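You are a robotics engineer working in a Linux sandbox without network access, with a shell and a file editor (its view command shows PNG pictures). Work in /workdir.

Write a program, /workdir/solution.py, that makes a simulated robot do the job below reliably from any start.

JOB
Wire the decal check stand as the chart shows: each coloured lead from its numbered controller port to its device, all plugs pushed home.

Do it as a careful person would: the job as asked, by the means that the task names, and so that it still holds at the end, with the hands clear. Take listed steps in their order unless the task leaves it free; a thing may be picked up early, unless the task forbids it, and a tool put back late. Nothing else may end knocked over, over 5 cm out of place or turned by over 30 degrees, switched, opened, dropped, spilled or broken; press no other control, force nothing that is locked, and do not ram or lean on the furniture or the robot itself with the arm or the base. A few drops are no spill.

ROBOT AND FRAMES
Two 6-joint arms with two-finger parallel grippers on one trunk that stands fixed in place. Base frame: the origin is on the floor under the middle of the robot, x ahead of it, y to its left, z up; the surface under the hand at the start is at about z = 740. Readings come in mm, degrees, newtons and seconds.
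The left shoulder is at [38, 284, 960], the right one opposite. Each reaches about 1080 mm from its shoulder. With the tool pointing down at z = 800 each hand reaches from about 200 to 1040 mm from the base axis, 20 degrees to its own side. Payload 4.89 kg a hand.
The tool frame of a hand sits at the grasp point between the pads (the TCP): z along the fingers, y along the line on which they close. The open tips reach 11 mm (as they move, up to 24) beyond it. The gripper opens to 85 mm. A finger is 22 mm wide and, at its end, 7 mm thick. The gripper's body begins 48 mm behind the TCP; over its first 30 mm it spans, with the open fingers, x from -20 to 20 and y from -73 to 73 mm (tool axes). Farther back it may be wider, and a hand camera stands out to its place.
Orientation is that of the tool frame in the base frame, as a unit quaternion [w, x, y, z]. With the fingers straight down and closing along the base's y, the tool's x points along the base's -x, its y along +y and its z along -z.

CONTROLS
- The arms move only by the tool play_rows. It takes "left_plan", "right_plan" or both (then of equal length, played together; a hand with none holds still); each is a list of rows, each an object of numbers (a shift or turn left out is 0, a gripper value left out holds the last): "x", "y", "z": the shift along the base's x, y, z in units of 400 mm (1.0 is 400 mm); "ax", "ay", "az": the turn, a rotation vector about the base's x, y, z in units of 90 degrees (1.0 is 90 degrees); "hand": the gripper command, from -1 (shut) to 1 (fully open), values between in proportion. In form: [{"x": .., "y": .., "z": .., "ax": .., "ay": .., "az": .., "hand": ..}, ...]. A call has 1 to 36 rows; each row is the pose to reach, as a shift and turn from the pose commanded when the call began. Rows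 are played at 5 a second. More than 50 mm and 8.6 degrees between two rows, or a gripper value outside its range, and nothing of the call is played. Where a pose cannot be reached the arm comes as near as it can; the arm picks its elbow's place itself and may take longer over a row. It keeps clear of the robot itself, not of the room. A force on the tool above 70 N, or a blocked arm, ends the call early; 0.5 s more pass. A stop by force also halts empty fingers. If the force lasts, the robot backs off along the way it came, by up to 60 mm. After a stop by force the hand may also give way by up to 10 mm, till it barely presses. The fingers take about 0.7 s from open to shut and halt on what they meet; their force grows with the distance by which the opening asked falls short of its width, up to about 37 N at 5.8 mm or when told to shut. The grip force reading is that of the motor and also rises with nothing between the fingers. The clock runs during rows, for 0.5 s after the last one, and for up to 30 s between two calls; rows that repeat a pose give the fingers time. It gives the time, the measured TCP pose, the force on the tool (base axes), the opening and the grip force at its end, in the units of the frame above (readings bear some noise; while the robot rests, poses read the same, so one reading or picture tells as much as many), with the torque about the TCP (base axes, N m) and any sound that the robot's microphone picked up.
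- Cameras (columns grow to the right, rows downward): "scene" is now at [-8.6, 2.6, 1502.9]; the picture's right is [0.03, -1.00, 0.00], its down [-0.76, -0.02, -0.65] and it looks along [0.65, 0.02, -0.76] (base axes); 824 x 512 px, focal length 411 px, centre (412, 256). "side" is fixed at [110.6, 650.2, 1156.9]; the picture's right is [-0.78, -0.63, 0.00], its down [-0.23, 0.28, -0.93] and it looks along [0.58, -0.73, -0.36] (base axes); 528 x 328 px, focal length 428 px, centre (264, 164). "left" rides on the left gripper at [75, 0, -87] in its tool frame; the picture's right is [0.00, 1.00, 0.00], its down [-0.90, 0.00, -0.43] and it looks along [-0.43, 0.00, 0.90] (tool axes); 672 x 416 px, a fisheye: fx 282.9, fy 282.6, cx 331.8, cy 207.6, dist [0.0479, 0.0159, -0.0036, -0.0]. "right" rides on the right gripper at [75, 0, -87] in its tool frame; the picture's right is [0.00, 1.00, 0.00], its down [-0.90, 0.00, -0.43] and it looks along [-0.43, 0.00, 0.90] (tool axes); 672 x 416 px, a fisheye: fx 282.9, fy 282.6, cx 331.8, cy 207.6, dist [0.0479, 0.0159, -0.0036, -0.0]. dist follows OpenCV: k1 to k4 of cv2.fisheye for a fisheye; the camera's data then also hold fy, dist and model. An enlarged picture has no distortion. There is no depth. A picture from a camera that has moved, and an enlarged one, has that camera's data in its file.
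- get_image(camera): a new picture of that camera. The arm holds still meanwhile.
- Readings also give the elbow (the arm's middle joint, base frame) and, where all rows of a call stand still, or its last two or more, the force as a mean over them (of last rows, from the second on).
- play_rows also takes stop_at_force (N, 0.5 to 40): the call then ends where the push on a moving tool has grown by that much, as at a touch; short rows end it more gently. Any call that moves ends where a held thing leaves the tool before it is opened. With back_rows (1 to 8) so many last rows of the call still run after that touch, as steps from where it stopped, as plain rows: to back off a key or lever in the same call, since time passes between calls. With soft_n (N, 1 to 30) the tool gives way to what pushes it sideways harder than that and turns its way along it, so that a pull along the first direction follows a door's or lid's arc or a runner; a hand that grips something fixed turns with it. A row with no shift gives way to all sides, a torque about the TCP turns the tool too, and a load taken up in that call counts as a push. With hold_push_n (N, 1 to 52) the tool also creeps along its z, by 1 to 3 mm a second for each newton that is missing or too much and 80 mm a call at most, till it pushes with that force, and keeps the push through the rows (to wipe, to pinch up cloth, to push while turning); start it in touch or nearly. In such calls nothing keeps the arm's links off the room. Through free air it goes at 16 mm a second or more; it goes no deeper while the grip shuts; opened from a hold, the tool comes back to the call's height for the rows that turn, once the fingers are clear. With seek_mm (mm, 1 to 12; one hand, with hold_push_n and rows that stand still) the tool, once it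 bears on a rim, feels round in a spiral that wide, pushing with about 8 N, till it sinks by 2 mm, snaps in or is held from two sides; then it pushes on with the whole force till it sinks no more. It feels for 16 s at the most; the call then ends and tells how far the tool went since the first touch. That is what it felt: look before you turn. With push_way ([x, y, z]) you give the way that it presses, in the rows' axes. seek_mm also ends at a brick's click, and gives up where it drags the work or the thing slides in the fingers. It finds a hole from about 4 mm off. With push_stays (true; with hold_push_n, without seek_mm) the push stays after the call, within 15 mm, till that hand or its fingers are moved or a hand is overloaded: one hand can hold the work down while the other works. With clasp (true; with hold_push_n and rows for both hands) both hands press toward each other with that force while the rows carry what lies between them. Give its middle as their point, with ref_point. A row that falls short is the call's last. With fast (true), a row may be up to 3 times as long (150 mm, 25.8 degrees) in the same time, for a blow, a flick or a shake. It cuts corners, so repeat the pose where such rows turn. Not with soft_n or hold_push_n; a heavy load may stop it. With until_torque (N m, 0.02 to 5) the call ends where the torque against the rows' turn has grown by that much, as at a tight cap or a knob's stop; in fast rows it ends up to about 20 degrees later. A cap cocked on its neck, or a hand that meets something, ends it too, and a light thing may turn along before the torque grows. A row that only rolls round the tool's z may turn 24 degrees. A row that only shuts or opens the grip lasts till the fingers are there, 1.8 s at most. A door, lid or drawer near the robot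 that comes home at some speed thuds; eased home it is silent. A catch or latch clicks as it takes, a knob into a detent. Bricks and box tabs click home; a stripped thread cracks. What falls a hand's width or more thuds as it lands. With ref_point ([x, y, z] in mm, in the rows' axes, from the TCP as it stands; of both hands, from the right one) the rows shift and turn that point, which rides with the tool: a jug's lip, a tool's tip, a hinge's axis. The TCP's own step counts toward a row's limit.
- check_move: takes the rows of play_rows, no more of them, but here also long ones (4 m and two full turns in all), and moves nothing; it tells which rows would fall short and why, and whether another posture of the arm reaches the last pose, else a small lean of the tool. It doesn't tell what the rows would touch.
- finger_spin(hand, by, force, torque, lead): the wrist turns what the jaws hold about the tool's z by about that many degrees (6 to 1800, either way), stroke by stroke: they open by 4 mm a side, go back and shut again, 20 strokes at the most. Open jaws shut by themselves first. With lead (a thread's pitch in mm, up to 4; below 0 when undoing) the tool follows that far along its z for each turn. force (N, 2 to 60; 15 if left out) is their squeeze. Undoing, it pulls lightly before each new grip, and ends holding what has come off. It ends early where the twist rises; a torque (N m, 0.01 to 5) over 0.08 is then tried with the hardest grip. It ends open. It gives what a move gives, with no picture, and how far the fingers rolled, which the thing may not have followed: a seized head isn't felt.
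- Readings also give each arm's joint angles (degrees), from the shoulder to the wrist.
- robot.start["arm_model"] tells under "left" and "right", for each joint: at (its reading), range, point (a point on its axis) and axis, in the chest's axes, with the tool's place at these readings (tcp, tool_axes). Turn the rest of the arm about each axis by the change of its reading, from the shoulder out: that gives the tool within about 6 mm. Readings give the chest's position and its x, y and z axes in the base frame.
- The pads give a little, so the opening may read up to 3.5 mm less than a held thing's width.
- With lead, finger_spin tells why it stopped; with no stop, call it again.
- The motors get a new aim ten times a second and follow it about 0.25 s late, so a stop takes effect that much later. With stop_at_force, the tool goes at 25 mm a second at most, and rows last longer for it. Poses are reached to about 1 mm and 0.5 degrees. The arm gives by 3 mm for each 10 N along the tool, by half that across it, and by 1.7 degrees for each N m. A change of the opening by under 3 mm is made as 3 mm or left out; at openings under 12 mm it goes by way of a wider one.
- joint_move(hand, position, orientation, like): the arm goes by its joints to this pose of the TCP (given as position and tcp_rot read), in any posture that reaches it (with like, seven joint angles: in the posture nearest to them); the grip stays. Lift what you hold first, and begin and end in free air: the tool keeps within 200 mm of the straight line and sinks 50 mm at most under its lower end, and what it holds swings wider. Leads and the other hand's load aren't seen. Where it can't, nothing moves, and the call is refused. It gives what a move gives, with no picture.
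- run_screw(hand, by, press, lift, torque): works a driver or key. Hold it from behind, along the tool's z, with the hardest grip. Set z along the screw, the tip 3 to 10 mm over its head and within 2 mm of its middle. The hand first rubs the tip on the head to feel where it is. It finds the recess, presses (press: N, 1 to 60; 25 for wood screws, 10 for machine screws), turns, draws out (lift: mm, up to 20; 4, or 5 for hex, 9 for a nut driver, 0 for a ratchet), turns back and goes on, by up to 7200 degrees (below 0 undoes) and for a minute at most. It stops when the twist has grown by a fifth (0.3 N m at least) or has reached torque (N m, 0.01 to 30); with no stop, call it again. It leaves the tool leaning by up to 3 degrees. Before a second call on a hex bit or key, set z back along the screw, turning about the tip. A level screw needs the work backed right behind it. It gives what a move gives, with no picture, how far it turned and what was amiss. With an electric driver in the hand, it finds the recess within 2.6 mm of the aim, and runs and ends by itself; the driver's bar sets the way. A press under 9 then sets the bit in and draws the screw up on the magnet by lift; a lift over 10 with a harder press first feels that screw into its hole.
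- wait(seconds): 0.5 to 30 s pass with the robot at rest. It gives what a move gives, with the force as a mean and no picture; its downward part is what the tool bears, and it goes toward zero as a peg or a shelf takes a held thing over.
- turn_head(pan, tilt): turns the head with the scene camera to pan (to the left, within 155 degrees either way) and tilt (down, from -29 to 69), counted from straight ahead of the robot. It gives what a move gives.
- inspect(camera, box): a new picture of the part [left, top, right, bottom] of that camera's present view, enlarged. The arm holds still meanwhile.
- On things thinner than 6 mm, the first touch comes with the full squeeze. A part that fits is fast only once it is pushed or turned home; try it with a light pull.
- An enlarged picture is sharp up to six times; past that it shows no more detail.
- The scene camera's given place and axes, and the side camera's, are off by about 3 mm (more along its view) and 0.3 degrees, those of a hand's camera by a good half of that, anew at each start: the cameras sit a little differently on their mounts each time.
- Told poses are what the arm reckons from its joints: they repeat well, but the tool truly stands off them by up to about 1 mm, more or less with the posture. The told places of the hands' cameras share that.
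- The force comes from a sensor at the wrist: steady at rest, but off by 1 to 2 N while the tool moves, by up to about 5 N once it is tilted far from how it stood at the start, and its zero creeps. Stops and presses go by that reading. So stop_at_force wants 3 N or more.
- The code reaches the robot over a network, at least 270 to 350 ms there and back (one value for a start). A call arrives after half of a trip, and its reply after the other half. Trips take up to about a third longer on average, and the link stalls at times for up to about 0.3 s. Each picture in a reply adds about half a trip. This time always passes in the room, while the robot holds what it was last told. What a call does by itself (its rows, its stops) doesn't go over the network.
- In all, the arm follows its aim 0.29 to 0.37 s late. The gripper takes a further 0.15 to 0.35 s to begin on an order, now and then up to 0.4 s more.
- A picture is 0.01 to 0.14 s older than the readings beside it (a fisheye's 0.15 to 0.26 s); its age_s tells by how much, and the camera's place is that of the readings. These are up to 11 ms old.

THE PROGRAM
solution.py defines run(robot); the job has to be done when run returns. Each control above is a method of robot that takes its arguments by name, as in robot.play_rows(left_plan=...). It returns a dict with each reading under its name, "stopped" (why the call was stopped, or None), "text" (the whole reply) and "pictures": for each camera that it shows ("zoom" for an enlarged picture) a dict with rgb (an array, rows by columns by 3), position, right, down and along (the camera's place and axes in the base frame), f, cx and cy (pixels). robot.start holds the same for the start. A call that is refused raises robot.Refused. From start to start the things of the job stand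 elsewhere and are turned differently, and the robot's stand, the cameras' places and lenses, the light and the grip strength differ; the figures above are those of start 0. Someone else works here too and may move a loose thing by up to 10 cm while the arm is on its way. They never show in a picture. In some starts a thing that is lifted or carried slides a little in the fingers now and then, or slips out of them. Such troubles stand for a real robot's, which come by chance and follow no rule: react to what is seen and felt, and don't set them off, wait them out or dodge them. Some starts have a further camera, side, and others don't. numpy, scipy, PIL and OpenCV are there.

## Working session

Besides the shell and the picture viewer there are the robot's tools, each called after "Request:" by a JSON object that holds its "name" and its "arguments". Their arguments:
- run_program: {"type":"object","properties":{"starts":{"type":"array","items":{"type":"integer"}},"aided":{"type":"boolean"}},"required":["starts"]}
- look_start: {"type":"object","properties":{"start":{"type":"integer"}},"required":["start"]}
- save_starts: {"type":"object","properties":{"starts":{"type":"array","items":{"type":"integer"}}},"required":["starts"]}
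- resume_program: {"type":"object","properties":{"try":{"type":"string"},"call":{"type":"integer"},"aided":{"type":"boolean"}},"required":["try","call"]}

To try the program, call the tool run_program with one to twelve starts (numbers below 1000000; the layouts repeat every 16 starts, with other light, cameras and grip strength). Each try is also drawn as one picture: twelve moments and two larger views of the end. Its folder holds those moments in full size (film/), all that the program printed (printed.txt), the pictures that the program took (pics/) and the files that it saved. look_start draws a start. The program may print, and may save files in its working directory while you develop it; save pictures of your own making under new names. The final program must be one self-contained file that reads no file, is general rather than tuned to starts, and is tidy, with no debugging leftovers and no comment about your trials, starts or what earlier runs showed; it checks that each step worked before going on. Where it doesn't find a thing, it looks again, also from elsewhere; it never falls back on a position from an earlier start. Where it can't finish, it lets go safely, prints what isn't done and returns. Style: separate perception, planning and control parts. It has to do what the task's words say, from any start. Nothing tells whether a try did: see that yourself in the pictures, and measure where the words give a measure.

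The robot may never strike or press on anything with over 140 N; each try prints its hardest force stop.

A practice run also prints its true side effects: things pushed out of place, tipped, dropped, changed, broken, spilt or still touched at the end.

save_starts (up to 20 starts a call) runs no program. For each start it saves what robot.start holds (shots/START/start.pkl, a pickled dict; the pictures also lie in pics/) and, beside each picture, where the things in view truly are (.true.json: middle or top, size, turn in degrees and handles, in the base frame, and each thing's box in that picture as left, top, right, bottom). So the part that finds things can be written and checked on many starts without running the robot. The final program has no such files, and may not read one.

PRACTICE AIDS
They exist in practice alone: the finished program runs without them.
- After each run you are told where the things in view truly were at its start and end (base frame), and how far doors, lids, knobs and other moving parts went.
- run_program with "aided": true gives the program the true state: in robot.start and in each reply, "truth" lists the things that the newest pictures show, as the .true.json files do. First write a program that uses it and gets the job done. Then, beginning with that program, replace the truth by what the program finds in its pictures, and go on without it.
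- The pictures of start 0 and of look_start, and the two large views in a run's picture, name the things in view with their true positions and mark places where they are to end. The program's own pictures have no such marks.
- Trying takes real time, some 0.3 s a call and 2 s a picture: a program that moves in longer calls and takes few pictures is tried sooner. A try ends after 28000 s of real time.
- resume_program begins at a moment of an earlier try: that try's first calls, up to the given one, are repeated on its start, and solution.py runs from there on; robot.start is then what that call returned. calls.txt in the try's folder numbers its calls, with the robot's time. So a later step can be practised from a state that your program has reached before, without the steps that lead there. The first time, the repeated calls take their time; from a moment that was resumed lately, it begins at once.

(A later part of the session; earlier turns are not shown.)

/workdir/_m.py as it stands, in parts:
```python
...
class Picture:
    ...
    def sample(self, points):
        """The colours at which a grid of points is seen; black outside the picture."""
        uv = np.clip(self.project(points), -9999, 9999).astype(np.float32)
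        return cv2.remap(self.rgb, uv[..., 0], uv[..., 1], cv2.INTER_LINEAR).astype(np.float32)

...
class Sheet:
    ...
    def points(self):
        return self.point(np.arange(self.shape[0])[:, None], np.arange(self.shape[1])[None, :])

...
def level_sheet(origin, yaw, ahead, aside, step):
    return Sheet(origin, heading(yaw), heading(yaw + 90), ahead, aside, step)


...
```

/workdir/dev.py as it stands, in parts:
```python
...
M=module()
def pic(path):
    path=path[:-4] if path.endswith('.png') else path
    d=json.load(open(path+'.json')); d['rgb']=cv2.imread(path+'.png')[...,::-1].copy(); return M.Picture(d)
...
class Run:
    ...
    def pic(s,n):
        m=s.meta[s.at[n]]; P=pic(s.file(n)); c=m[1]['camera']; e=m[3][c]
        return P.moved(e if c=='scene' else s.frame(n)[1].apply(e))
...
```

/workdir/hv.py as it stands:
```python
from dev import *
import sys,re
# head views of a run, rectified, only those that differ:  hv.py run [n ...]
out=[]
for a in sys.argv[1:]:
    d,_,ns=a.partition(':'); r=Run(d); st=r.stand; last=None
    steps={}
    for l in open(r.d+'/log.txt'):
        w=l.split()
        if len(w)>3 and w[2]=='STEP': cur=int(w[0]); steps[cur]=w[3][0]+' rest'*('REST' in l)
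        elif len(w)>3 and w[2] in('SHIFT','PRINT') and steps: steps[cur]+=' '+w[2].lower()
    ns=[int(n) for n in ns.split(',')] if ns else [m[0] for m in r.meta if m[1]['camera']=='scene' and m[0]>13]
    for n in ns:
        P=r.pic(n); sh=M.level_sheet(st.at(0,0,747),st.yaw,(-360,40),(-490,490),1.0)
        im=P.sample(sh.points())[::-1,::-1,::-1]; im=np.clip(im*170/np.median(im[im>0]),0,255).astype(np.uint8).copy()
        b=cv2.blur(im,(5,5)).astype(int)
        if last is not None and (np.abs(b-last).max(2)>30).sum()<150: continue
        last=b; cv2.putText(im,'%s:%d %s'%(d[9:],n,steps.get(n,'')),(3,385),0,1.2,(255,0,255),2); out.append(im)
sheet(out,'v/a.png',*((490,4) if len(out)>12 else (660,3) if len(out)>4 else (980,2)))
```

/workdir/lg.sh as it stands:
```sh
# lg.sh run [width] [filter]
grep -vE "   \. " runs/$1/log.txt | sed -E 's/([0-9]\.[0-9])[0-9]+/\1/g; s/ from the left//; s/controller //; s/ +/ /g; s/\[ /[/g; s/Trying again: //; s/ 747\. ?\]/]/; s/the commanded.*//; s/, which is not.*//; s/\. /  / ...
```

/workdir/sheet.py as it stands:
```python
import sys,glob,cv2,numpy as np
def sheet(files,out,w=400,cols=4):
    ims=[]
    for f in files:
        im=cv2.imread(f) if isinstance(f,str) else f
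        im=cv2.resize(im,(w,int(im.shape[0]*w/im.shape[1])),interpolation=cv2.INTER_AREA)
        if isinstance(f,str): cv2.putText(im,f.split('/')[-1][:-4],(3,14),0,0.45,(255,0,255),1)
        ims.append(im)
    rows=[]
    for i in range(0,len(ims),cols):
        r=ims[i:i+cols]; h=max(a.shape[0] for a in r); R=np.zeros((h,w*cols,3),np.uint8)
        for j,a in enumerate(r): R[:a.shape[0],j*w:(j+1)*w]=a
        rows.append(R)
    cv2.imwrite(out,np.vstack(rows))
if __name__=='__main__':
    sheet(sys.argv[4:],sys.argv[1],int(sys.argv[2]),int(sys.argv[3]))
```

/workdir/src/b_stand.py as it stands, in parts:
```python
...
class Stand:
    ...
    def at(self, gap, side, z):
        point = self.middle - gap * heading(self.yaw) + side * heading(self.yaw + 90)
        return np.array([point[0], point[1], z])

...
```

View /workdir/v/a.png

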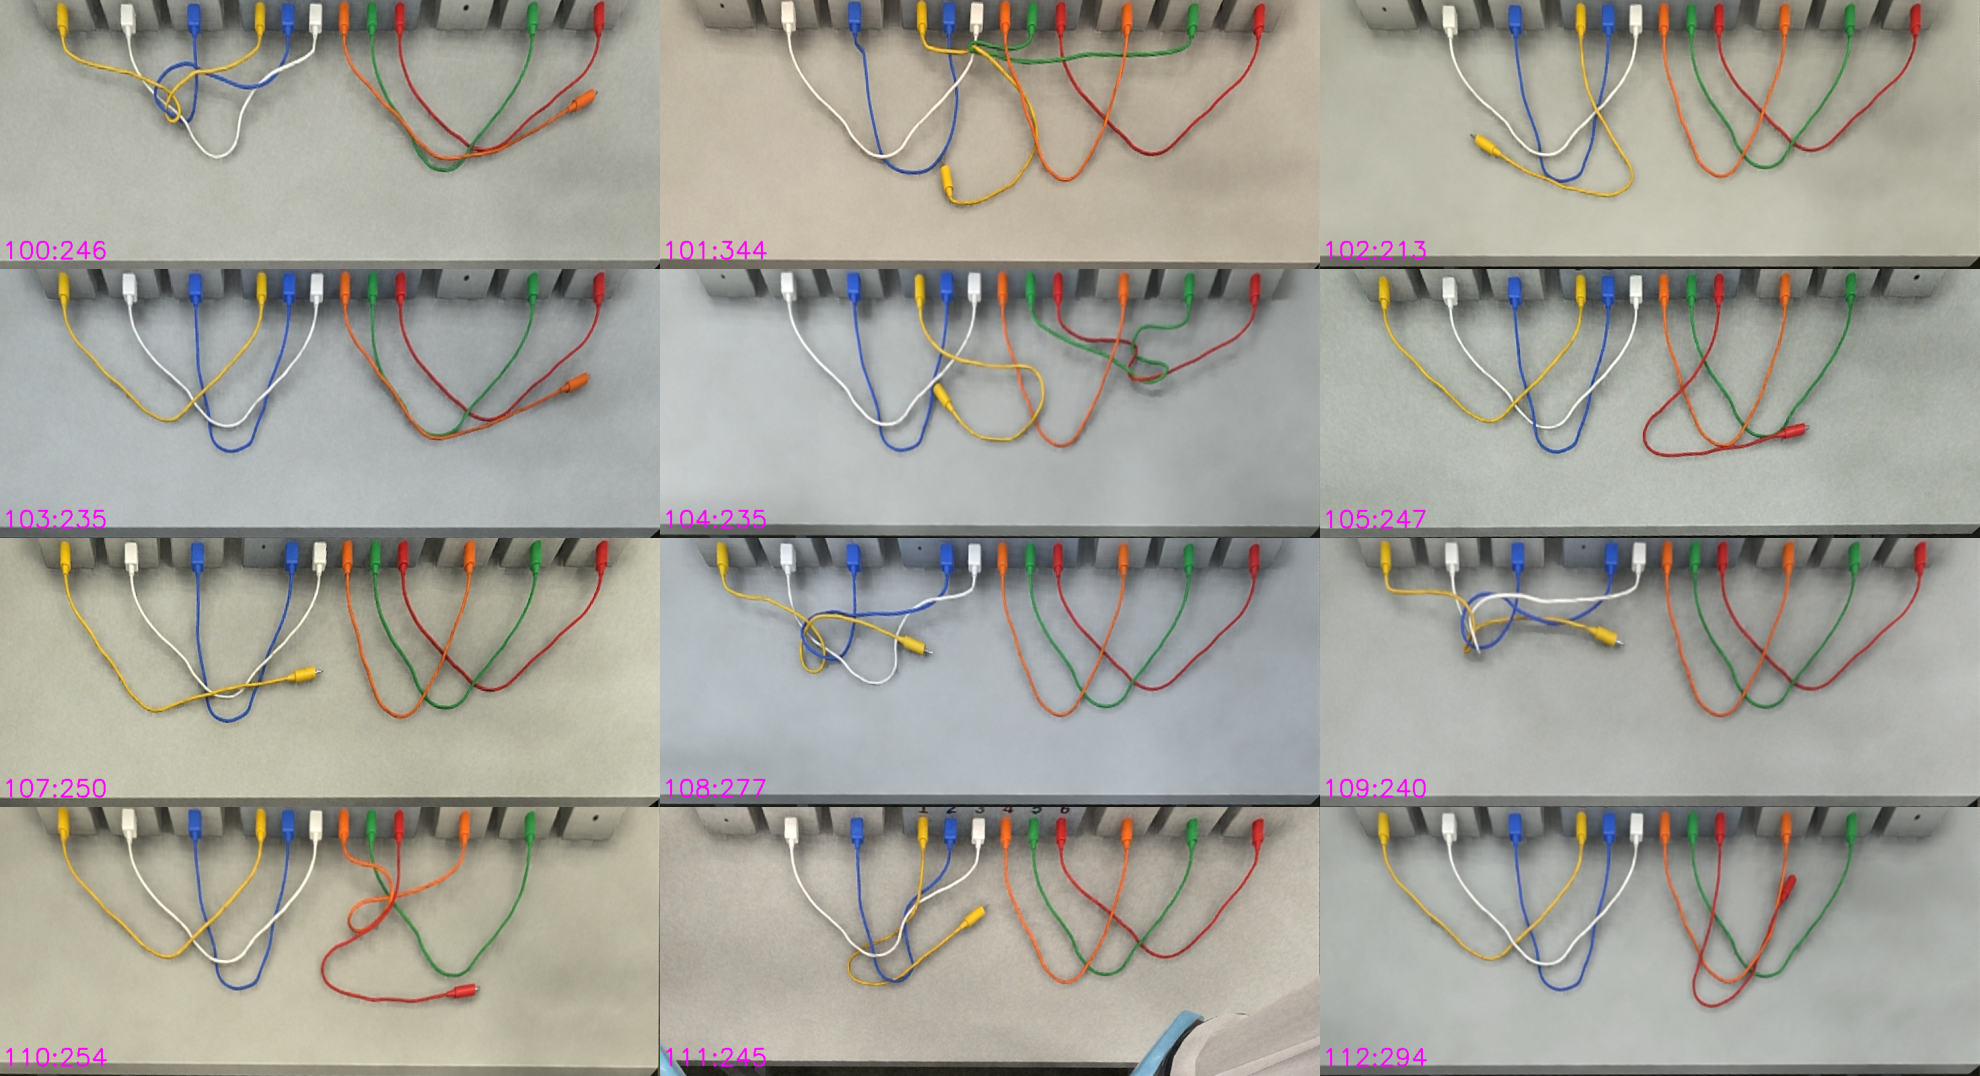

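```bash
cd /workdir && bash lg.sh 012_start100 130; bash lg.sh 012_start104 130; python3 hv.py 012_start100 && cp v/a.png v/b.png && python3 hv.py 012_start104; cat src/c_plugs.py
```

```text
 stand [885.7 -21.3 769.5] 0.1|
rgbwyo 15 orange device 4 [831.2 -368.3] 21 0.7 REST [-23.8 -96 0 ] -9.5|17 close 0 0.8|grasp True 0.0|width 14.0|
rgbwyo 26 orange port 4 [812.1 -321.2] 21 0.8 REST [-39.8 -104.1 0 ] -5.9|28 close 0 0.8|grasp True 0.0|width 14.0|
rgbwyo 37 green device 5 [828.7 -114.7] 18 0.6 REST [-56 7.9 0 ] -4.3|39 close 3 0.7|grasp True 0.0|width 14.0|
rgbwyo 48 red port 6 [792.4 -173.5] 30 0.7|50 close 0 0.8|grasp True 0.0|width 14.0|h 0.2 -1.0|h 0.2 1.0|push True 0.6 -5|
rgbwyo 62 red device 6 [833 -221.3] -6 0.8|64 close 0 0.8|grasp True 0.0|width 13.6|h 0.1 -1.0|h 0.1 1.0|push True 0.1 -5|
gbwyo 76 green device 5 [773.9 -108.3] 21 0.6|78 close 3 0.7|grasp True 0.0|width 14.0|h 0.1 0.0|h 0.1 -1.0|push True 0.6 -5|
gbwyo 90 green port 5 [790.2 -80.1] 45 0.6|92 close 0 0.7|grasp True 0.0|width 14.0|h 0.1 -2.0|h 0.1 1.0|push True 0.5 -7|
bwyo 104 yellow port 1 [793.6 34.5] 0 0.8 REST [-15.9 -80 0 ] -11.8|106 close 0 0.9|grasp True 0.0|width 13.6|
bwyo 115 yellow device 1 [805.5 84.5] 0 0.8 REST [-47.8 -88.1 0 ] -5.8|117 close -3 0.8|grasp True 0.0|width 13.6|
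bwyo 126 blue port 2 [760.6 134.2] 33 0.7|128 close 0 0.8|grasp True 0.0|width 17.8|h 0.2 -2.0|h 0.1 2.0|push True -0.3 -6|
bwyo 140 blue device 3 [713.3 182.8] 39 0.7|142 close 0 0.8|grasp True 0.0|width 17.8|h 0.2 -1.0|h 0.1 -0.0|push True 0.2 -4|
wyo 154 white port 3 [806.2 291.] -21 0.3|156 close 0 0.7|grasp True 0.0|width 17.8|h 0.2 -0.0|h 0.2 0.0|push True -0.4 -4|
wyo 168 white device 2 [822.6 319.6] 60 0.3|170 close 0 0.7|grasp True 0.0|width 17.8|h 0.1 -0.0|h 0.2 -0.0|push True 0.4 -4|
yo 182 yellow device 1 [769.9 -10.7] -45 0.6|184 close 0 0.8|grasp False 6.1|SHIFT nudge 43 [-33.9 33.9 0 ] 0.0 2.2|width 0.0|slid
yo 194 yellow device 1 [741.9 21.3] -66 0.5|196 close -3 0.7|grasp True 0.8|width 13.6|h 0.1 -2.0|h 0.1 2.0|push True 0.1 -8|
yo 208 yellow port 1 [708.5 164.5] -135 0.7|210 close 9 0.8|grasp True 0.5|width 14.0|h 0.1 -8.0|h 0.1 0.0|push False -1.2 -2|h 0.
o 232 orange port 4 [775.3 -428.] 15 0.8|234 close 0 0.9|grasp True 0.0|width 13.6|h 0.1 1.0|h 0.1 1.0|push True 0.9 -4|
o 246 orange device 4 [776.9 -397.4] -57 0.7|248 close -3 0.8|grasp True 0.1|width 13.6|h 0.1 1.0|h 0.1 0.0|push True 0.6 -4|check

 stand [834.9 29.8 770.6] 0.1|
rbwygo 15 orange device 4 [740.7 -322.] 24 0.8 REST [-7.8 -64 0 ] -5.3|17 close 3 0.8|grasp True 0.0|width 14.0|
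rbwygo 26 green port 5 [718.6 -27.4] 39 0.5 REST [-56.2 79.8 0 ] -3.3|28 close 0 0.7|grasp True 0.8|width 13.5|
rbwygo 37 orange port 4 [719.8 -277.] 24 0.7 REST [-15.8 -72 0 ] -2.7|39 close 3 0.8|grasp True 0.0|width 14.0|
rbwygo 48 green device 5 [744.8 -60.8] 39 0.4 REST [-16 16 0.] -2.1|50 close 3 0.7|grasp True 0.0|width 14.0|
rbwygo 59 red port 6 [728.4 -142.5] -27 0.7|61 close 0 0.8|grasp True 0.0|width 13.5|h 0.2 -1.0|h 0.2 -1.0|push True 1.4 -4|
rgobwy 73 red device 6 [715.3 -194.1] -18 0.7|75 close 0 0.8|grasp True 0.0|width 13.5|h 0.1 -2.0|h 0.1 1.0|push True -0.1 -5|
gobwy 87 green device 5 [748.1 -31.6] 78 0.4|89 close 0 0.6|grasp True 0.0|width 14.0|h 0.1 -2.0|h 0.1 -0.0|push True 0.9 -7|
gobwy 101 green port 5 [653.3 -17.8] 108 0.5|103 close 0 0.6|grasp True 0.7|width 14.0|h 0.0 -3.0|h 0.1 1.0|push True 2.5 -6|
obwy 115 yellow device 1 [748.1 74.1] 54 0.7 REST [-72 -0.2 0 ] -12.5|117 close 0 0.9|grasp True 0.0|width 13.5|
obwy 126 yellow port 1 [785 42.8] 42 0.7 REST [-72 -8.2 0 ] -7.0|128 close 3 0.8|grasp True 0.0|width 14.0|
obwy 137 orange port 4 [707.8 -346.9] 21 0.7|139 close 0 0.8|grasp True 0.0|width 13.5|h 0.1 -0.0|h 0.1 0.0|push True 1.5 -4|
obwy 151 orange device 4 [727.9 -322.5] -72 0.7|153 close 0 0.8|grasp True 0.1|width 13.5|h 0.2 -1.0|h 0.2 0.0|push True 0.7 -5|
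bwy 165 blue device 3 [770.4 205.7] 3 0.7|167 close -3 0.8|grasp True 0.0|width 18.0|h 0.2 4.0|h 0.2 -0.0|push True 2.2 -4|
bwy 179 blue port 2 [770.6 154.6] 0 0.7|181 close 0 0.8|grasp True 0.0|width 18.0|h 0.2 3.0|h 0.1 4.0|push True 2.4 -3|
wy 193 white port 3 [751.5 334.3] 15 0.4|195 close 0 0.6|grasp True 0.0|width 18.0|h 0.2 5.0|h 0.2 2.0|push True 1.9 -4|
wy 207 white device 2 [739.5 372.6] 66 0.3|209 close 3 0.7|grasp True 0.0|width 18.0|h 0.2 5.0|h 0.2 -3.0|push True 1.9 -4|
y 221 yellow port 1 [716.6 39.1] 42 0.7|223 close 0 0.8|grasp True 0.0|width 14.0|h 0.1 4.0|h 0.1 1.0|push False -1.0 -3|
y 235 yellow device 1 [683.5 99.2] 36 0.7|237 close 0 0.8|grasp True 0.7|width 14.0|h 0.1 4.0|h 0.1 0.0|push False -2.0 -3|h 0.1 4



# ---------------------------------------------------------------------------- perception: plugs and cords

@dataclass(eq=False)
class Plug:
    colour: str
    kind: Kind
    place: np.ndarray           # the middle of its body
    axes: np.ndarray            # rows: towards its nose, left, up
    score: float = 0.0

    @property
    def yaw(self):
        return yaw_of(self.axes[0])

    @property
    def tip(self):
        return self.place + (BODY_LENGTH / 2 + self.kind.nose) * self.axes[0]

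    @property
    def tail(self):
        return self.place - (BODY_LENGTH / 2 + SLEEVE_LENGTH) * self.axes[0]


@lru_cache(maxsize=None)
def plug_parts(kind):
    """The corners of a plug's convex parts (body, sleeve, start of the cord, nose) in its own axes."""
    angles = np.linspace(0, 2 * np.pi, 16, endpoint=False)

    def rings(*sections):
        return np.vstack([np.c_[np.full(16, x), r * np.cos(angles), r * np.sin(angles)] for x, r in sections])

    end, radius = BODY_LENGTH / 2, BODY_HEIGHT / 2
    if kind.flat:
        ball = rings(*((3 * np.sin(a), 3 * np.cos(a)) for a in np.radians([-90, -60, -30, 0, 30, 60, 90])))
        body = np.vstack([ball + corner for corner in block_corners(
            np.zeros(3), 0, (3 - end, end - 3), (3 - kind.width / 2, kind.width / 2 - 3), (3 - radius, radius - 3))])
    else:
        body = rings((end, radius), (1.7 - end, radius), (0.5 - end, radius - 0.5), (-end, radius - 1.7))
    tail, half = -end - SLEEVE_LENGTH, 6.0 if kind.flat else 2.8
    return (body, rings((-end, 4.5), (tail, 3.0)), rings((tail, CORD_WIDTH / 2), (tail - 20, CORD_WIDTH / 2)),
            block_corners(np.zeros(3), 0, (end, end + kind.nose), (-half, half), (-2.5, 2.5)))


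def draw_plug(sheet, eye, plug, with_nose=False):
    """How much of each cell of the sheet the plug covers, as seen from `eye`."""
    fine = 3
    image = np.zeros((sheet.shape[0] * fine, sheet.shape[1] * fine), np.uint8)
    for part in plug_parts(plug.kind)[:None if with_nose else -1]:
        rows, cols = sheet.cell(sheet.behind(plug.place + part @ plug.axes, eye))
        corners = np.round((np.c_[cols, rows] * fine + fine // 2) * 16).astype(np.int32)
        cv2.fillConvexPoly(image, cv2.convexHull(corners), 255, shift=4)
    return cv2.resize(image, sheet.shape[::-1], interpolation=cv2.INTER_AREA).astype(np.float32) / 255


def match_plug(likeness, sheet, eye, guess, reach, blur):
    """The guess shifted along the sheet, by `reach` (ahead, aside) at most, to where it fits best."""
    normal = np.cross(sheet.first, sheet.second)
    aside = np.cross(normal, guess.axes[0])
    aside /= np.linalg.norm(aside)
    frame = sheet.behind(guess.place, eye), np.cross(aside, normal), aside
    span = np.array([[-40.0, 30.0], [-20.0, 20.0]])
    inner = Sheet(*frame, *span, sheet.step)
    outer = Sheet(*frame, *(span + np.outer(reach, [-1, 1])), sheet.step)
    shape = draw_plug(inner, eye, guess)
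    outline = shape - cv2.GaussianBlur(shape, (0, 0), blur / sheet.step, borderType=cv2.BORDER_REPLICATE)
    patch = sheet.read(likeness, outer.points())
    scores = (cv2.matchTemplate(patch, outline / np.sum(outline * shape), cv2.TM_CCORR)
              * cv2.matchTemplate(patch, shape / shape.sum(), cv2.TM_CCORR))
    row, col = np.unravel_index(scores.argmax(), scores.shape)
    return replace(guess, place=guess.place + outer.point(row, col) - inner.corner, score=float(scores[row, col]))


@dataclass(eq=False)
class LooseEnd:
    """A plug that isn't plugged in, its half of the cord, and the leads that lie on that."""
    plug: Plug
    cord: np.ndarray
    crossings: list = ()

    def stump(self, length):
        return replace(self, cord=self.cord[:int(length / CORD_STEP)])


class Obstacles:
    """The cells of a level sheet over which something lies or hangs; the bulky things are plugs."""

    def __init__(self, sheet, blocked, bulky):
        self.sheet, self.blocked, self.bulky = sheet, blocked.astype(np.float32), bulky.astype(np.float32)
        self.clearance = cv2.distanceTransform((~blocked).astype(np.uint8), cv2.DIST_L2, 3) * sheet.step

    def area(self, place, yaw, ahead, aside, bulky=False):
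        points = level_sheet(place, yaw, ahead, aside, 1.0).points()
        return int(np.sum(self.sheet.read(self.bulky if bulky else self.blocked, points) > 0.5))

    def distance(self, points):
        return self.sheet.read(self.clearance, points, outside=50.0)


class TableView:
    """The leads in front of the stand as one picture shows them on a level sheet."""

    def __init__(self, picture, sheet, stand, least_gap=-6.0):
        self.eye, self.sheet, self.stand = picture.position, sheet, stand
        self.known = []         # the loose plugs, whose grey noses can't be told by their colour
        points = sheet.points()
        image = picture.sample(points)
        seen = ndimage.minimum_filter(image.max(2) > 12, 5) & (stand.gap(points) > least_gap)
        image = cv2.GaussianBlur(image, (0, 0), 0.6)
        grey = np.median(image[seen], axis=0) if seen.any() else np.ones(3)
        self.likeness = colour_likeness(image, grey)
        for likeness in self.likeness.values():
            likeness *= seen & (self.wide(likeness) < 0.1)
        tinted = ndimage.maximum_filter(sum(self.likeness.values()), 3) > 0.2
        self.likeness["white"] = self.whiteness(image.mean(2), seen & ~tinted) * (image.mean(2) > 0.85 * grey.mean())
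        self.leads = np.minimum(sum(self.likeness.values()), 1)

    def wide(self, image):
        """The image without the bright things that are as narrow as plugs."""
        return cv2.morphologyEx(image, cv2.MORPH_OPEN, np.ones((self.sheet.cells(36),) * 2))

    def whiteness(self, grey, plain):
        """Narrow things that are brighter than the table round them (0..1); `plain` is what has no hue."""
        stride = self.sheet.cells(4)
        coarse = np.where(ndimage.minimum_filter(plain, self.sheet.cells(5)), grey, 255)[::stride, ::stride]
        table = cv2.resize(ndimage.median_filter(coarse, int(64 / stride / self.sheet.step) | 1), grey.shape[::-1])
        table = np.maximum(table, self.wide(grey))
        expected = np.minimum(0.16 * table, np.maximum(0.6 * (255 - table), 6))
        return np.clip(((grey - table) / (expected + 1e-3) - 0.3) / 0.5, 0, 1) * plain

    def match(self, guess, turns, reach):
        """The best fit near a guess; another lead's cord may lie on a part of the plug."""
        evidence = 0.7 * self.likeness[guess.colour] + 0.3 * self.leads
        return max((match_plug(evidence, self.sheet, self.eye, replace(guess, axes=level_axes(guess.yaw + turn)),
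                               reach, 3.0) for turn in turns), key=lambda plug: plug.score)

    def plugs(self, colour, kind):
        """The plugs of one colour, the clearest first."""
        size = self.sheet.cells(11)
        filled = cv2.GaussianBlur(cv2.blur(self.likeness[colour], (size, size)), (0, 0), 2.5 / self.sheet.step)
        found = []
        for _ in range(5):
            row, col = np.unravel_index(filled.argmax(), filled.shape)
            if filled[row, col] < 0.45:
                break
            cv2.circle(filled, (int(col), int(row)), self.sheet.cells(8), 0, -1)
            rough = self.match(Plug(colour, kind, self.sheet.point(row, col), level_axes(0)), range(0, 360, 15), (16, 5))
            plug = self.match(rough, [way + turn for way in (0, 180) for turn in range(-12, 13, 3)], (8, 3))
            if plug.score > 0.15 and all(np.linalg.norm(plug.place - other.place) > 11 for other in found):
                found.append(plug)
                filled[ndimage.maximum_filter(draw_plug(self.sheet, self.eye, plug) > 0, 5)] = 0
        return sorted(found, key=lambda plug: -plug.score)

    def follow(self, colour, start, yaw, length, doubt=2.0):
        """The points of a cord on the sheet, from near `start` on, as far as it can be seen."""
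        own = cv2.GaussianBlur(self.likeness[colour], (0, 0), 1.0 / self.sheet.step)
        evidence = np.maximum(own, 0.4 * self.leads)
        turns = np.arange(-24.0, 25.0, 6.0)
        offsets = np.arange(-doubt, doubt + 0.5)
        paths = self.sheet.behind(start, self.eye) + offsets[:, None, None] * heading(yaw + 90)
        yaws, scores = np.full(len(offsets), float(yaw)), -0.05 * np.abs(offsets)
        for _ in range(int(length / CORD_STEP)):
            parents = np.repeat(np.arange(len(yaws)), len(turns))
            scores = (scores[:, None] - 0.25 * (turns / 24) ** 2).ravel()
            yaws = (yaws[:, None] + turns).ravel()
            ends = paths[parents, -1] + CORD_STEP * heading(yaws)
            scores += self.sheet.read(evidence, ends)
            order = np.argsort(-scores)
            states = np.round(np.c_[ends[:, :2], yaws / 12]) @ [1e7, 1e3, 1]
            kept = order[np.sort(np.unique(states[order], return_index=True)[1])[:120]]
            paths = np.concatenate([paths[parents[kept]], ends[kept, None]], axis=1)
            yaws, scores = yaws[kept], scores[kept]
        seen = np.r_[0, np.flatnonzero(self.sheet.read(own, paths[0]) > 0.3)]
        lost = np.flatnonzero(np.diff(seen) * CORD_STEP > 34)
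        return paths[0, :seen[lost[0] if len(lost) else -1] + 1]

    def cord(self, plug, length=CORD_LENGTH / 2):
        return self.follow(plug.colour, plug.tail, plug.yaw + 180, length)

    def crossings(self, plug, cord):
        """Where other leads lie on a plug or its cord: (how far behind the plug's tail, their colour)."""
        colour, body = plug.colour, BODY_LENGTH + SLEEVE_LENGTH - 4
        line, marks = np.vstack([plug.tail + body * plug.axes[0], cord]), np.r_[-body, np.arange(len(cord)) * CORD_STEP]
        along = np.arange(marks[0], marks[-1] + 1)
        points = np.stack([np.interp(along, marks, axis) for axis in line.T], axis=-1)
        hidden = self.sheet.read(ndimage.maximum_filter(self.likeness[colour], self.sheet.cells(2)), points) < 0.5
        found = []
        for other in set(COLOURS) - {colour}:
            near = self.sheet.read(cv2.blur(self.likeness[other], (self.sheet.cells(13),) * 2), points) > 0.16
            over = hidden & near & (self.sheet.read(self.likeness[other], points) > 0.4)
            found += [(distance, other) for distance in along[over & ~np.r_[over[1:], False]]]
        return sorted(found)

    def hidden_end(self, plug):
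        """A guess at the lead's other end, from where the cord of this plug is last seen; or None."""
        cord = self.cord(plug, CORD_LENGTH)[::-1]
        unseen = CORD_LENGTH - len(cord) * CORD_STEP
        if unseen > CORD_LENGTH / 2:
            return None
        axes = level_axes(yaw_of(cord[0] - cord[6]))
        place = cord[0] + (unseen + SLEEVE_LENGTH + BODY_LENGTH / 2) * axes[0]
        return LooseEnd(replace(plug, place=place, axes=axes, score=0.0), cord[:len(cord) // 2])

    def loose_ends(self):
        """For each colour that has free ports, the loose ends that are seen or guessed."""
        stand, loose = self.stand, {}
        taken = [self.sheet.behind(stand.home(port).place, self.eye) for port in stand.ports if port.done]
        for colour in filter(stand.free, COLOURS):
            free = stand.free(colour)
            plugs = [plug for plug in self.plugs(colour, free[0].kind)
                     if all(np.linalg.norm(place - plug.place) > 20 for place in taken)][:len(free)]
            ends = [LooseEnd(plug, cord, self.crossings(plug, cord)) for plug, cord in zip(plugs, map(self.cord, plugs))]
            if len(free) == 1 and not ends:
                ends += filter(None, [self.hidden_end(stand.home(stand.seated(colour)[0]))])
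            if ends:
                loose[colour] = ends
                self.known += plugs
        return loose

    def lines(self, lines, width):
        image = np.zeros(self.sheet.shape, np.uint8)
        cells = [np.round(np.c_[self.sheet.cell(line)[::-1]]).astype(np.int32) for line in lines]
        return cv2.polylines(image, cells, False, 1, self.sheet.cells(width)) > 0

    def obstacles(self, *ends):
        """All that may lie or hang in the fingers' way, but for these ends of one lead."""
        sheet = self.sheet
        plugs = sum(draw_plug(sheet, self.eye, end.plug, True) for end in ends) > 0.5
        mine = self.lines([end.cord for end in ends], 8) | ndimage.maximum_filter(plugs, sheet.cells(5))
        alike = (self.likeness[ends[0].plug.colour] > 0.2) | (self.likeness["white"] > 0.2)
        things = ndimage.binary_opening((self.leads > 0.4) & ~(mine & alike), np.ones((int(2 / sheet.step),) * 2))
        noses = self.lines([[other.place, other.tip - 2 * other.axes[0]] for other in self.known if other.score > 0.25
                            and all(np.linalg.norm(other.place - end.plug.place) > 9 for end in ends)], 4)
        hanging = things & (sum(self.likeness[c] * bool(self.stand.seated(c)) for c in COLOURS) > 0.3)
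        points = sheet.points()
        sag = np.clip((self.stand.gap(points) - 60) / 110, 0, 1)
        blocked = np.zeros(sheet.shape, bool)
        for height in np.arange(2.0, PORT_HEIGHT + 1, 3.5):
            points[..., 2] = TABLE_Z + height
            mask = things if height < 10 else hanging
            blocked |= ((sheet.read(mask.astype(np.float32), sheet.behind(points, self.eye)) > 0.5)
                        & (height <= PORT_HEIGHT - 17 * sag))
        disc = cv2.getStructuringElement(cv2.MORPH_ELLIPSE, (sheet.cells(10),) * 2)
        bulky = (cv2.morphologyEx(things.astype(np.uint8), cv2.MORPH_OPEN, disc) > 0) | (noses & ~mine)
        return Obstacles(sheet, blocked | bulky, bulky)


def find_held_plug(picture, guess):
    """The plug between the fingers, by its edges; it may have slid or tipped in their plane."""
    sheet = Sheet(guess.place, guess.axes[0], guess.axes[1], (-56, 46), (-24, 24), 0.25)
    image = cv2.GaussianBlur(picture.sample(sheet.points()), (0, 0), 1.0)
    if guess.colour == "white":
        strength = np.log(image.mean(2) + 10) / 0.03
    else:
        chroma = np.ptp(image, axis=2) * colour_likeness(image, np.percentile(image, 70, axis=(0, 1)))[guess.colour]
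        strength = np.log(chroma + 25) / 0.15
    edges = np.tanh(strength - cv2.GaussianBlur(strength, (0, 0), 0.8 / sheet.step))
    edges[np.abs((sheet.points() - guess.place) @ guess.axes[1]) > guess.kind.width / 2 - 1.5] = 0
    fits = []
    for pitch in np.arange(-30, 31, 1.0):
        axes = Rotation.from_rotvec(-pitch * guess.axes[1], degrees=True).apply(guess.axes)
        plug = match_plug(0.5 + edges / 2, sheet, picture.position, replace(guess, axes=axes), (12, 1), 0.8)
        doubt = (pitch / 60) ** 2 + (np.linalg.norm(plug.place - guess.place) / 25) ** 2
        fits.append((plug.score * (1 - doubt), plug))
    return max(fits, key=lambda fit: fit[0])[1]
```

View /workdir/v/b.png

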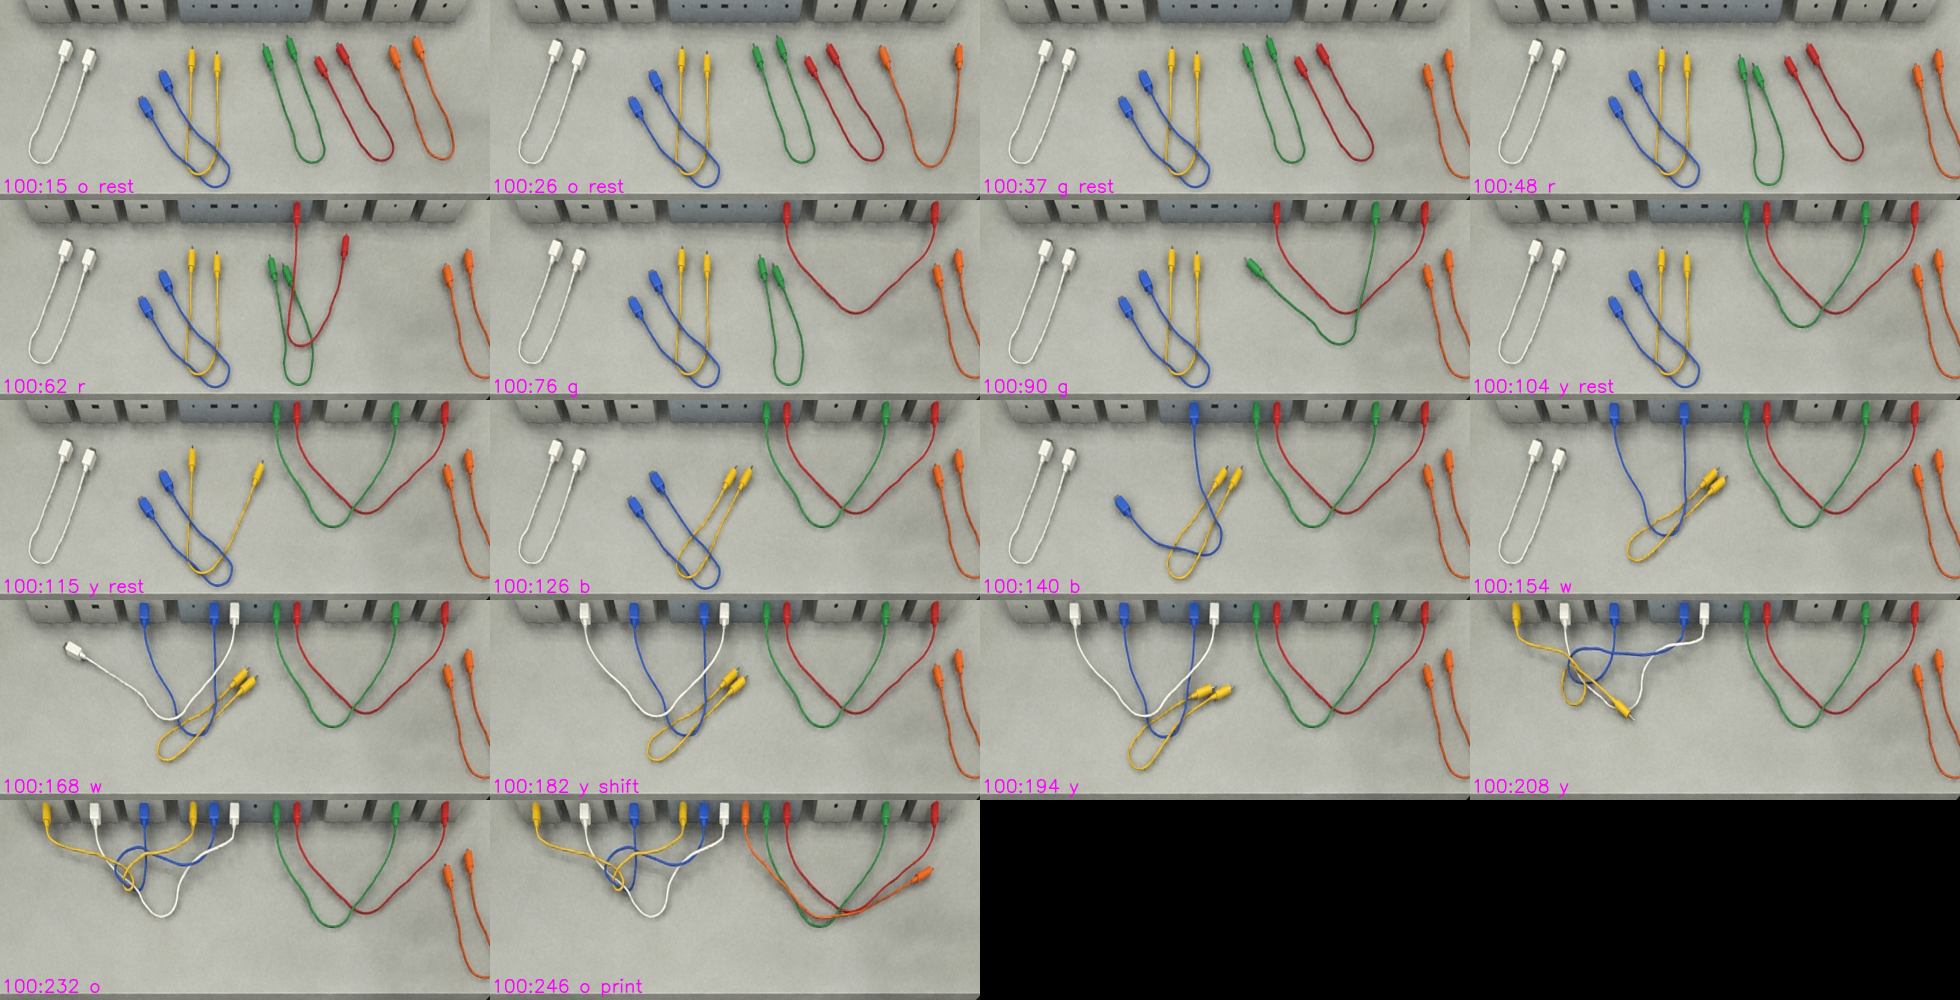

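View /workdir/v/a.png

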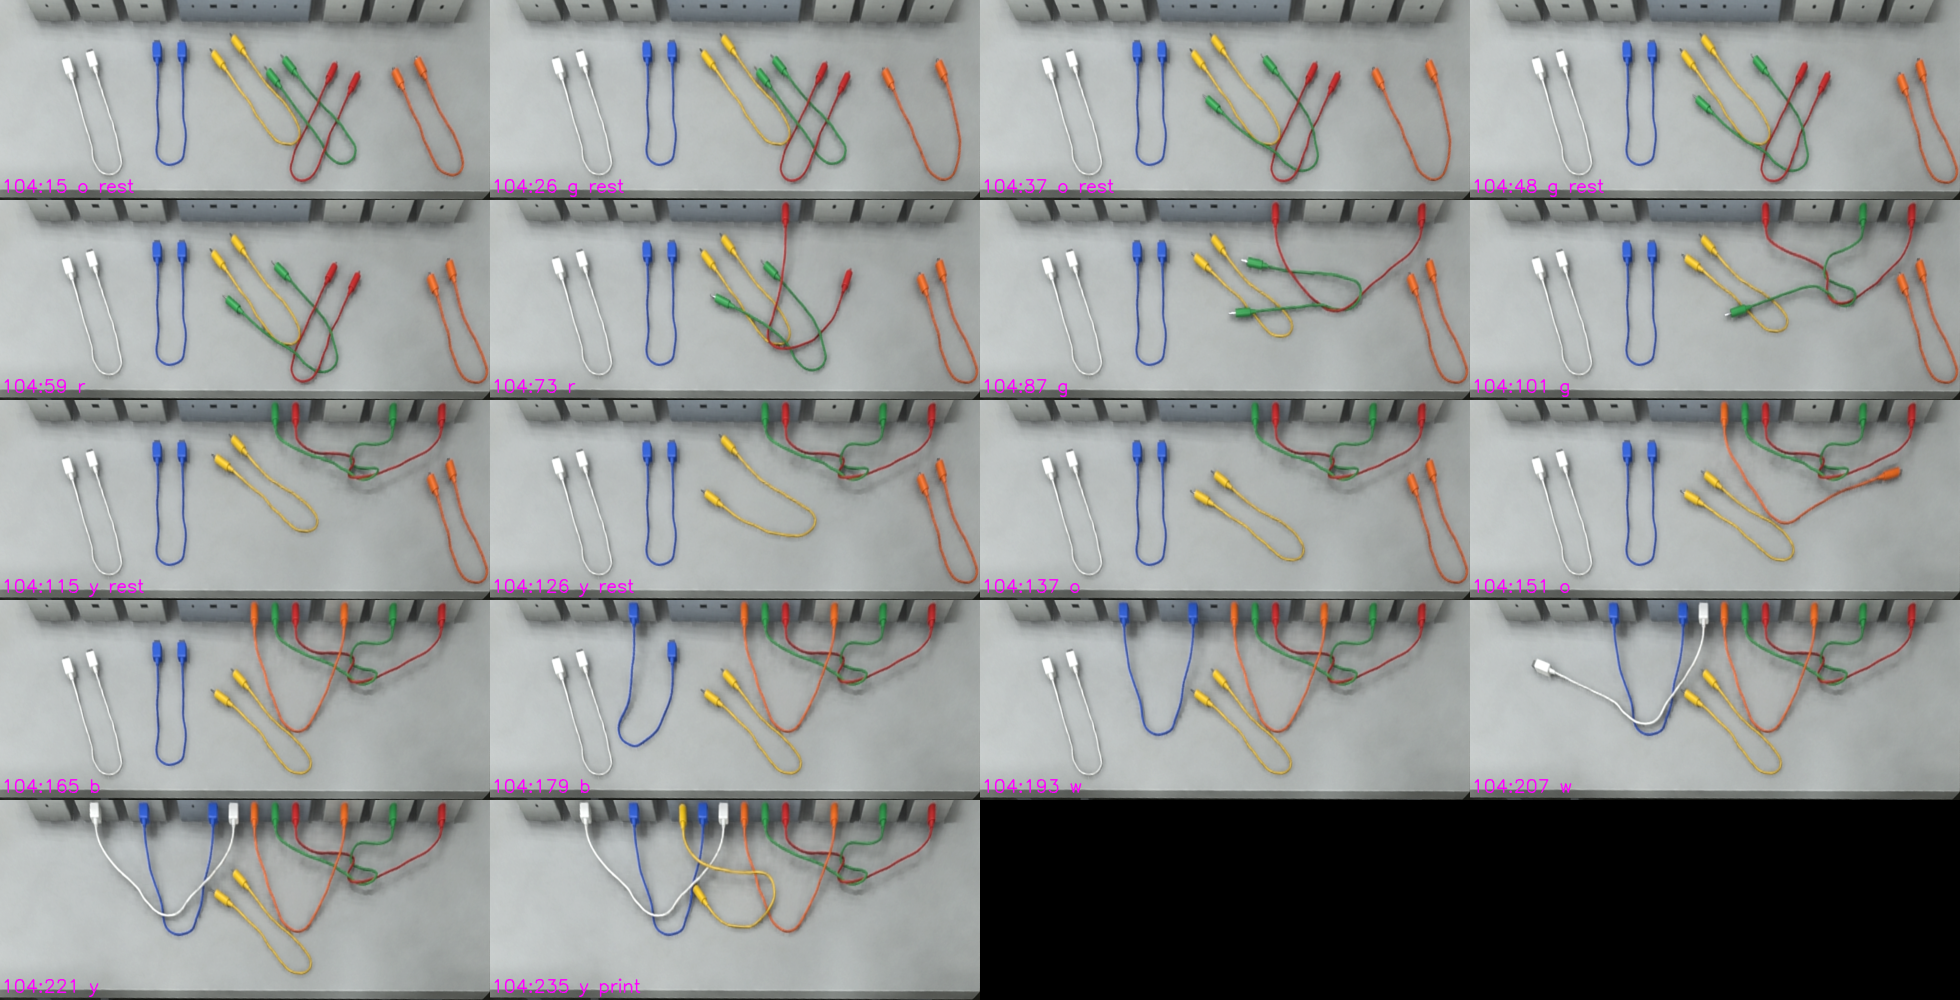

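```bash
cd /workdir && ls runs | tr '\n' ' '; cat dev.py; sed -n 1,75p src/b_stand.py; cat > firsts.py <<'E'
from dev import *
import sys,glob
out=[]
for d in sys.argv[1:]:
    r=Run(d); st=r.stand
    n=[m[0] for m in r.meta if m[1]['camera']=='scene' and m[0]>13][0]
    P=r.pic(n); sh=M.level_sheet(st.at(0,0,747),st.yaw,(-360,0),(-490,490),1.0)
    im=P.sample(sh.points())[::-1,::-1,::-1]; im=np.clip(im*170/np.median(im[im>0]),0,255).astype(np.uint8).copy()
    cv2.putText(im,'%s (%d)'%(d[9:],int(d[9:])%16),(3,345),0,1.2,(255,0,255),2); out.append(im)
sheet(out,'v/a.png',660,3)
E
```

```text
002_start0 003_start0 004_start0 005_start0 006_start1 006_start12 006_start13 006_start14 006_start15 006_start2 006_start4 006_start5 006_start8 006_start9 007_start0 007_start13 007_start15 007_start2 008_start0 008_start12 008_start13 008_start15 008_start2 008_start5 009_start5 010_start15 011_start0 011_start1 011_start10 011_start11 011_start13 011_start15 011_start2 011_start3 011_start4 011_start6 011_start7 011_start9 012_start100 012_start101 012_start102 012_start103 012_start104 012_start105 012_start107 012_start108 012_start109 012_start110 012_start111 012_start112 import glob,json,cv2,numpy as np,types,sys
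def build(parts=None):
    src=''.join(open(f).read() for f in sorted(glob.glob('/workdir/src/*.py')))
    return src
def module():
    open('/workdir/_m.py','w').write(build())
    import importlib,_m; return importlib.reload(_m)
M=module()
def pic(path):
    path=path[:-4] if path.endswith('.png') else path
    d=json.load(open(path+'.json')); d['rgb']=cv2.imread(path+'.png')[...,::-1].copy(); return M.Picture(d)
from sheet import sheet
np.set_printoptions(precision=2,suppress=True,linewidth=200)
def pics(d):
    return [pic(p) for p in sorted(glob.glob(d+'/pics/*.png')) if not p.split('/')[-1].startswith('000')]
import pickle
class Run:
    def __init__(s,d):
        s.d=d if d.startswith('runs') else 'runs/'+d
        s.meta=pickle.load(open(s.d+'/pics.pkl','rb'))
        s.files=[p for p in sorted(glob.glob(s.d+'/pics/*.png')) if not p.split('/')[-1].startswith('000')]
        s.at={m[0]:i for i,m in enumerate(s.meta)}
        d=pickle.load(open(s.d+'/stand.pkl','rb'))
        ports=[M.Port(n,[k for k in M.KINDS if k.name==kn][0],pl,sb,c) for n,kn,pl,sb,c in d['ports']]
        s.stand=M.Stand(d['middle'],d['yaw'],ports[:6],ports[6:])
    def file(s,n): return s.files[s.at[n]]
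    def frame(s,n):
        m=s.meta[s.at[n]]; p,q=m[2][m[1]['camera']]; return np.array(p),M.Rotation.from_quat(np.roll(q,-1))
    def truth(s,n): return s.meta[s.at[n]][4]
    def pic(s,n):
        m=s.meta[s.at[n]]; P=pic(s.file(n)); c=m[1]['camera']; e=m[3][c]
        return P.moved(e if c=='scene' else s.frame(n)[1].apply(e))
    def crop(s,n,box=None):
        im=cv2.imread(s.file(n)); m=s.meta[s.at[n]][1]
        if box: im=im[box[1]:box[3],box[0]:box[2]]
        elif m['camera']!='scene' and 'box' not in m: im=im[60:340,192:472]
        im=cv2.resize(im,None,fx=2,fy=2) if im.shape[1]<400 else im.copy()
        cv2.putText(im,'%s:%d'%(s.d[9:],n),(3,22),0,0.8,(255,0,255),2); return im
# ---------------------------------------------------------------------------- perception: the stand

@dataclass(eq=False)
class Port:
    name: str
    kind: Kind
    place: np.ndarray                               # as the head sees it
    seen_by: dict = field(default_factory=dict)     # hand -> place as that hand's camera sees it
    colour: str = ""
    done: bool = False


@dataclass
class Stand:
    """The row of ports; `yaw` points into them."""
    middle: np.ndarray
    yaw: float
    controller: list
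    devices: list
    room: float = 0.0           # from the ports to the table's front edge

    @property
    def ports(self):
        return self.controller + self.devices

    def seated(self, colour):
        """The ports that hold a plug of this colour."""
        return [port for port in self.ports if port.colour == colour and port.done]

    def free(self, colour):
        """The ports that wait for a plug of this colour, from the right to the left."""
        return sorted((port for port in self.ports if port.colour == colour and not port.done),
                      key=lambda port: self.side(port.place))

    def home(self, port, hand=None):
        """The port's plug as it sits when it is pushed home."""
        place = port.seen_by.get(hand, port.place) - BODY_LENGTH / 2 * heading(self.yaw)
        return Plug(port.colour, port.kind, place, level_axes(self.yaw))

    def gap(self, points):
        """How far the points lie in front of the ports."""
        return (self.middle - points) @ heading(self.yaw)

    def side(self, points):
        """How far the points lie to the left of the stand's middle."""
        return (points - self.middle) @ heading(self.yaw + 90)

    def at(self, gap, side, z):
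        point = self.middle - gap * heading(self.yaw) + side * heading(self.yaw + 90)
        return np.array([point[0], point[1], z])

    def off_cord(self, colour, points):
        """How far the points lie outside the V in which a cord hangs when both its plugs are in."""
        sides = [self.side(port.place) for port in self.ports if port.colour == colour]
        half = np.ptp(sides) / 2
        depth = np.sqrt(max(CORD_LENGTH ** 2 / 4 - half ** 2, 1))
        aside, out = np.abs(self.side(points) - np.mean(sides)) - half, self.gap(points) - BODY_LENGTH - SLEEVE_LENGTH
        slanting = (aside * depth + (out - 20) * half) / np.hypot(depth, half)
        return np.max([aside, slanting, out - depth], axis=0)


def darkness(image, size):
    """How much darker than its surroundings each pixel of a mark under `size` pixels is (0..1)."""
    grey = cv2.GaussianBlur(image.mean(2), (0, 0), 0.8)
    ground = cv2.morphologyEx(grey, cv2.MORPH_CLOSE, np.ones((size, size), np.uint8))
    return (ground - grey) / (ground + 1.0)


def colour_likeness(image, grey):
    """For each hue band how surely a pixel has it (0..1); the colour cast is taken from `grey`."""
    balanced = np.ascontiguousarray(image / np.maximum(grey, 1.0), dtype=np.float32)
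    hue, saturation, value = cv2.split(cv2.cvtColor(balanced, cv2.COLOR_RGB2HSV))
    hue = np.where(hue > 300, hue - 360, hue)
    vivid = np.clip((saturation - 0.22) / 0.32, 0, 1) * (saturation * value > 0.1)
    return {name: vivid * ((hue >= low) & (hue < high)) for name, (low, high) in HUES.items()}
```

```bash
cd /workdir && python3 firsts.py 012_start112 011_start0 011_start1 011_start2 011_start3 012_start100 011_start4 012_start101 008_start5 012_start102 012_start103 012_start104 006_start8 012_start105 011_start10 012_start107 012_start108 012_start109 011_start13 012_start110 012_start111
```

```text
Traceback (most recent call last):
  File "/workdir/firsts.py", line 5, in <module>
    r=Run(d); st=r.stand
  File "/workdir/dev.py", line 20, in __init__
    s.meta=pickle.load(open(s.d+'/pics.pkl','rb'))
                       ~~~~^^^^^^^^^^^^^^^^^^^^^^
FileNotFoundError: [Errno 2] No such file or directory: 'runs/006_start8/pics.pkl'
```

```bash
cd /workdir && python3 firsts.py 012_start112 011_start0 011_start1 011_start2 011_start3 012_start100 011_start4 012_start101 008_start5 012_start102 012_start103 012_start104 012_start105 011_start10 012_start107 012_start108 012_start109 011_start13 012_start110 012_start111 011_start15
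```

```text
(no output)
```

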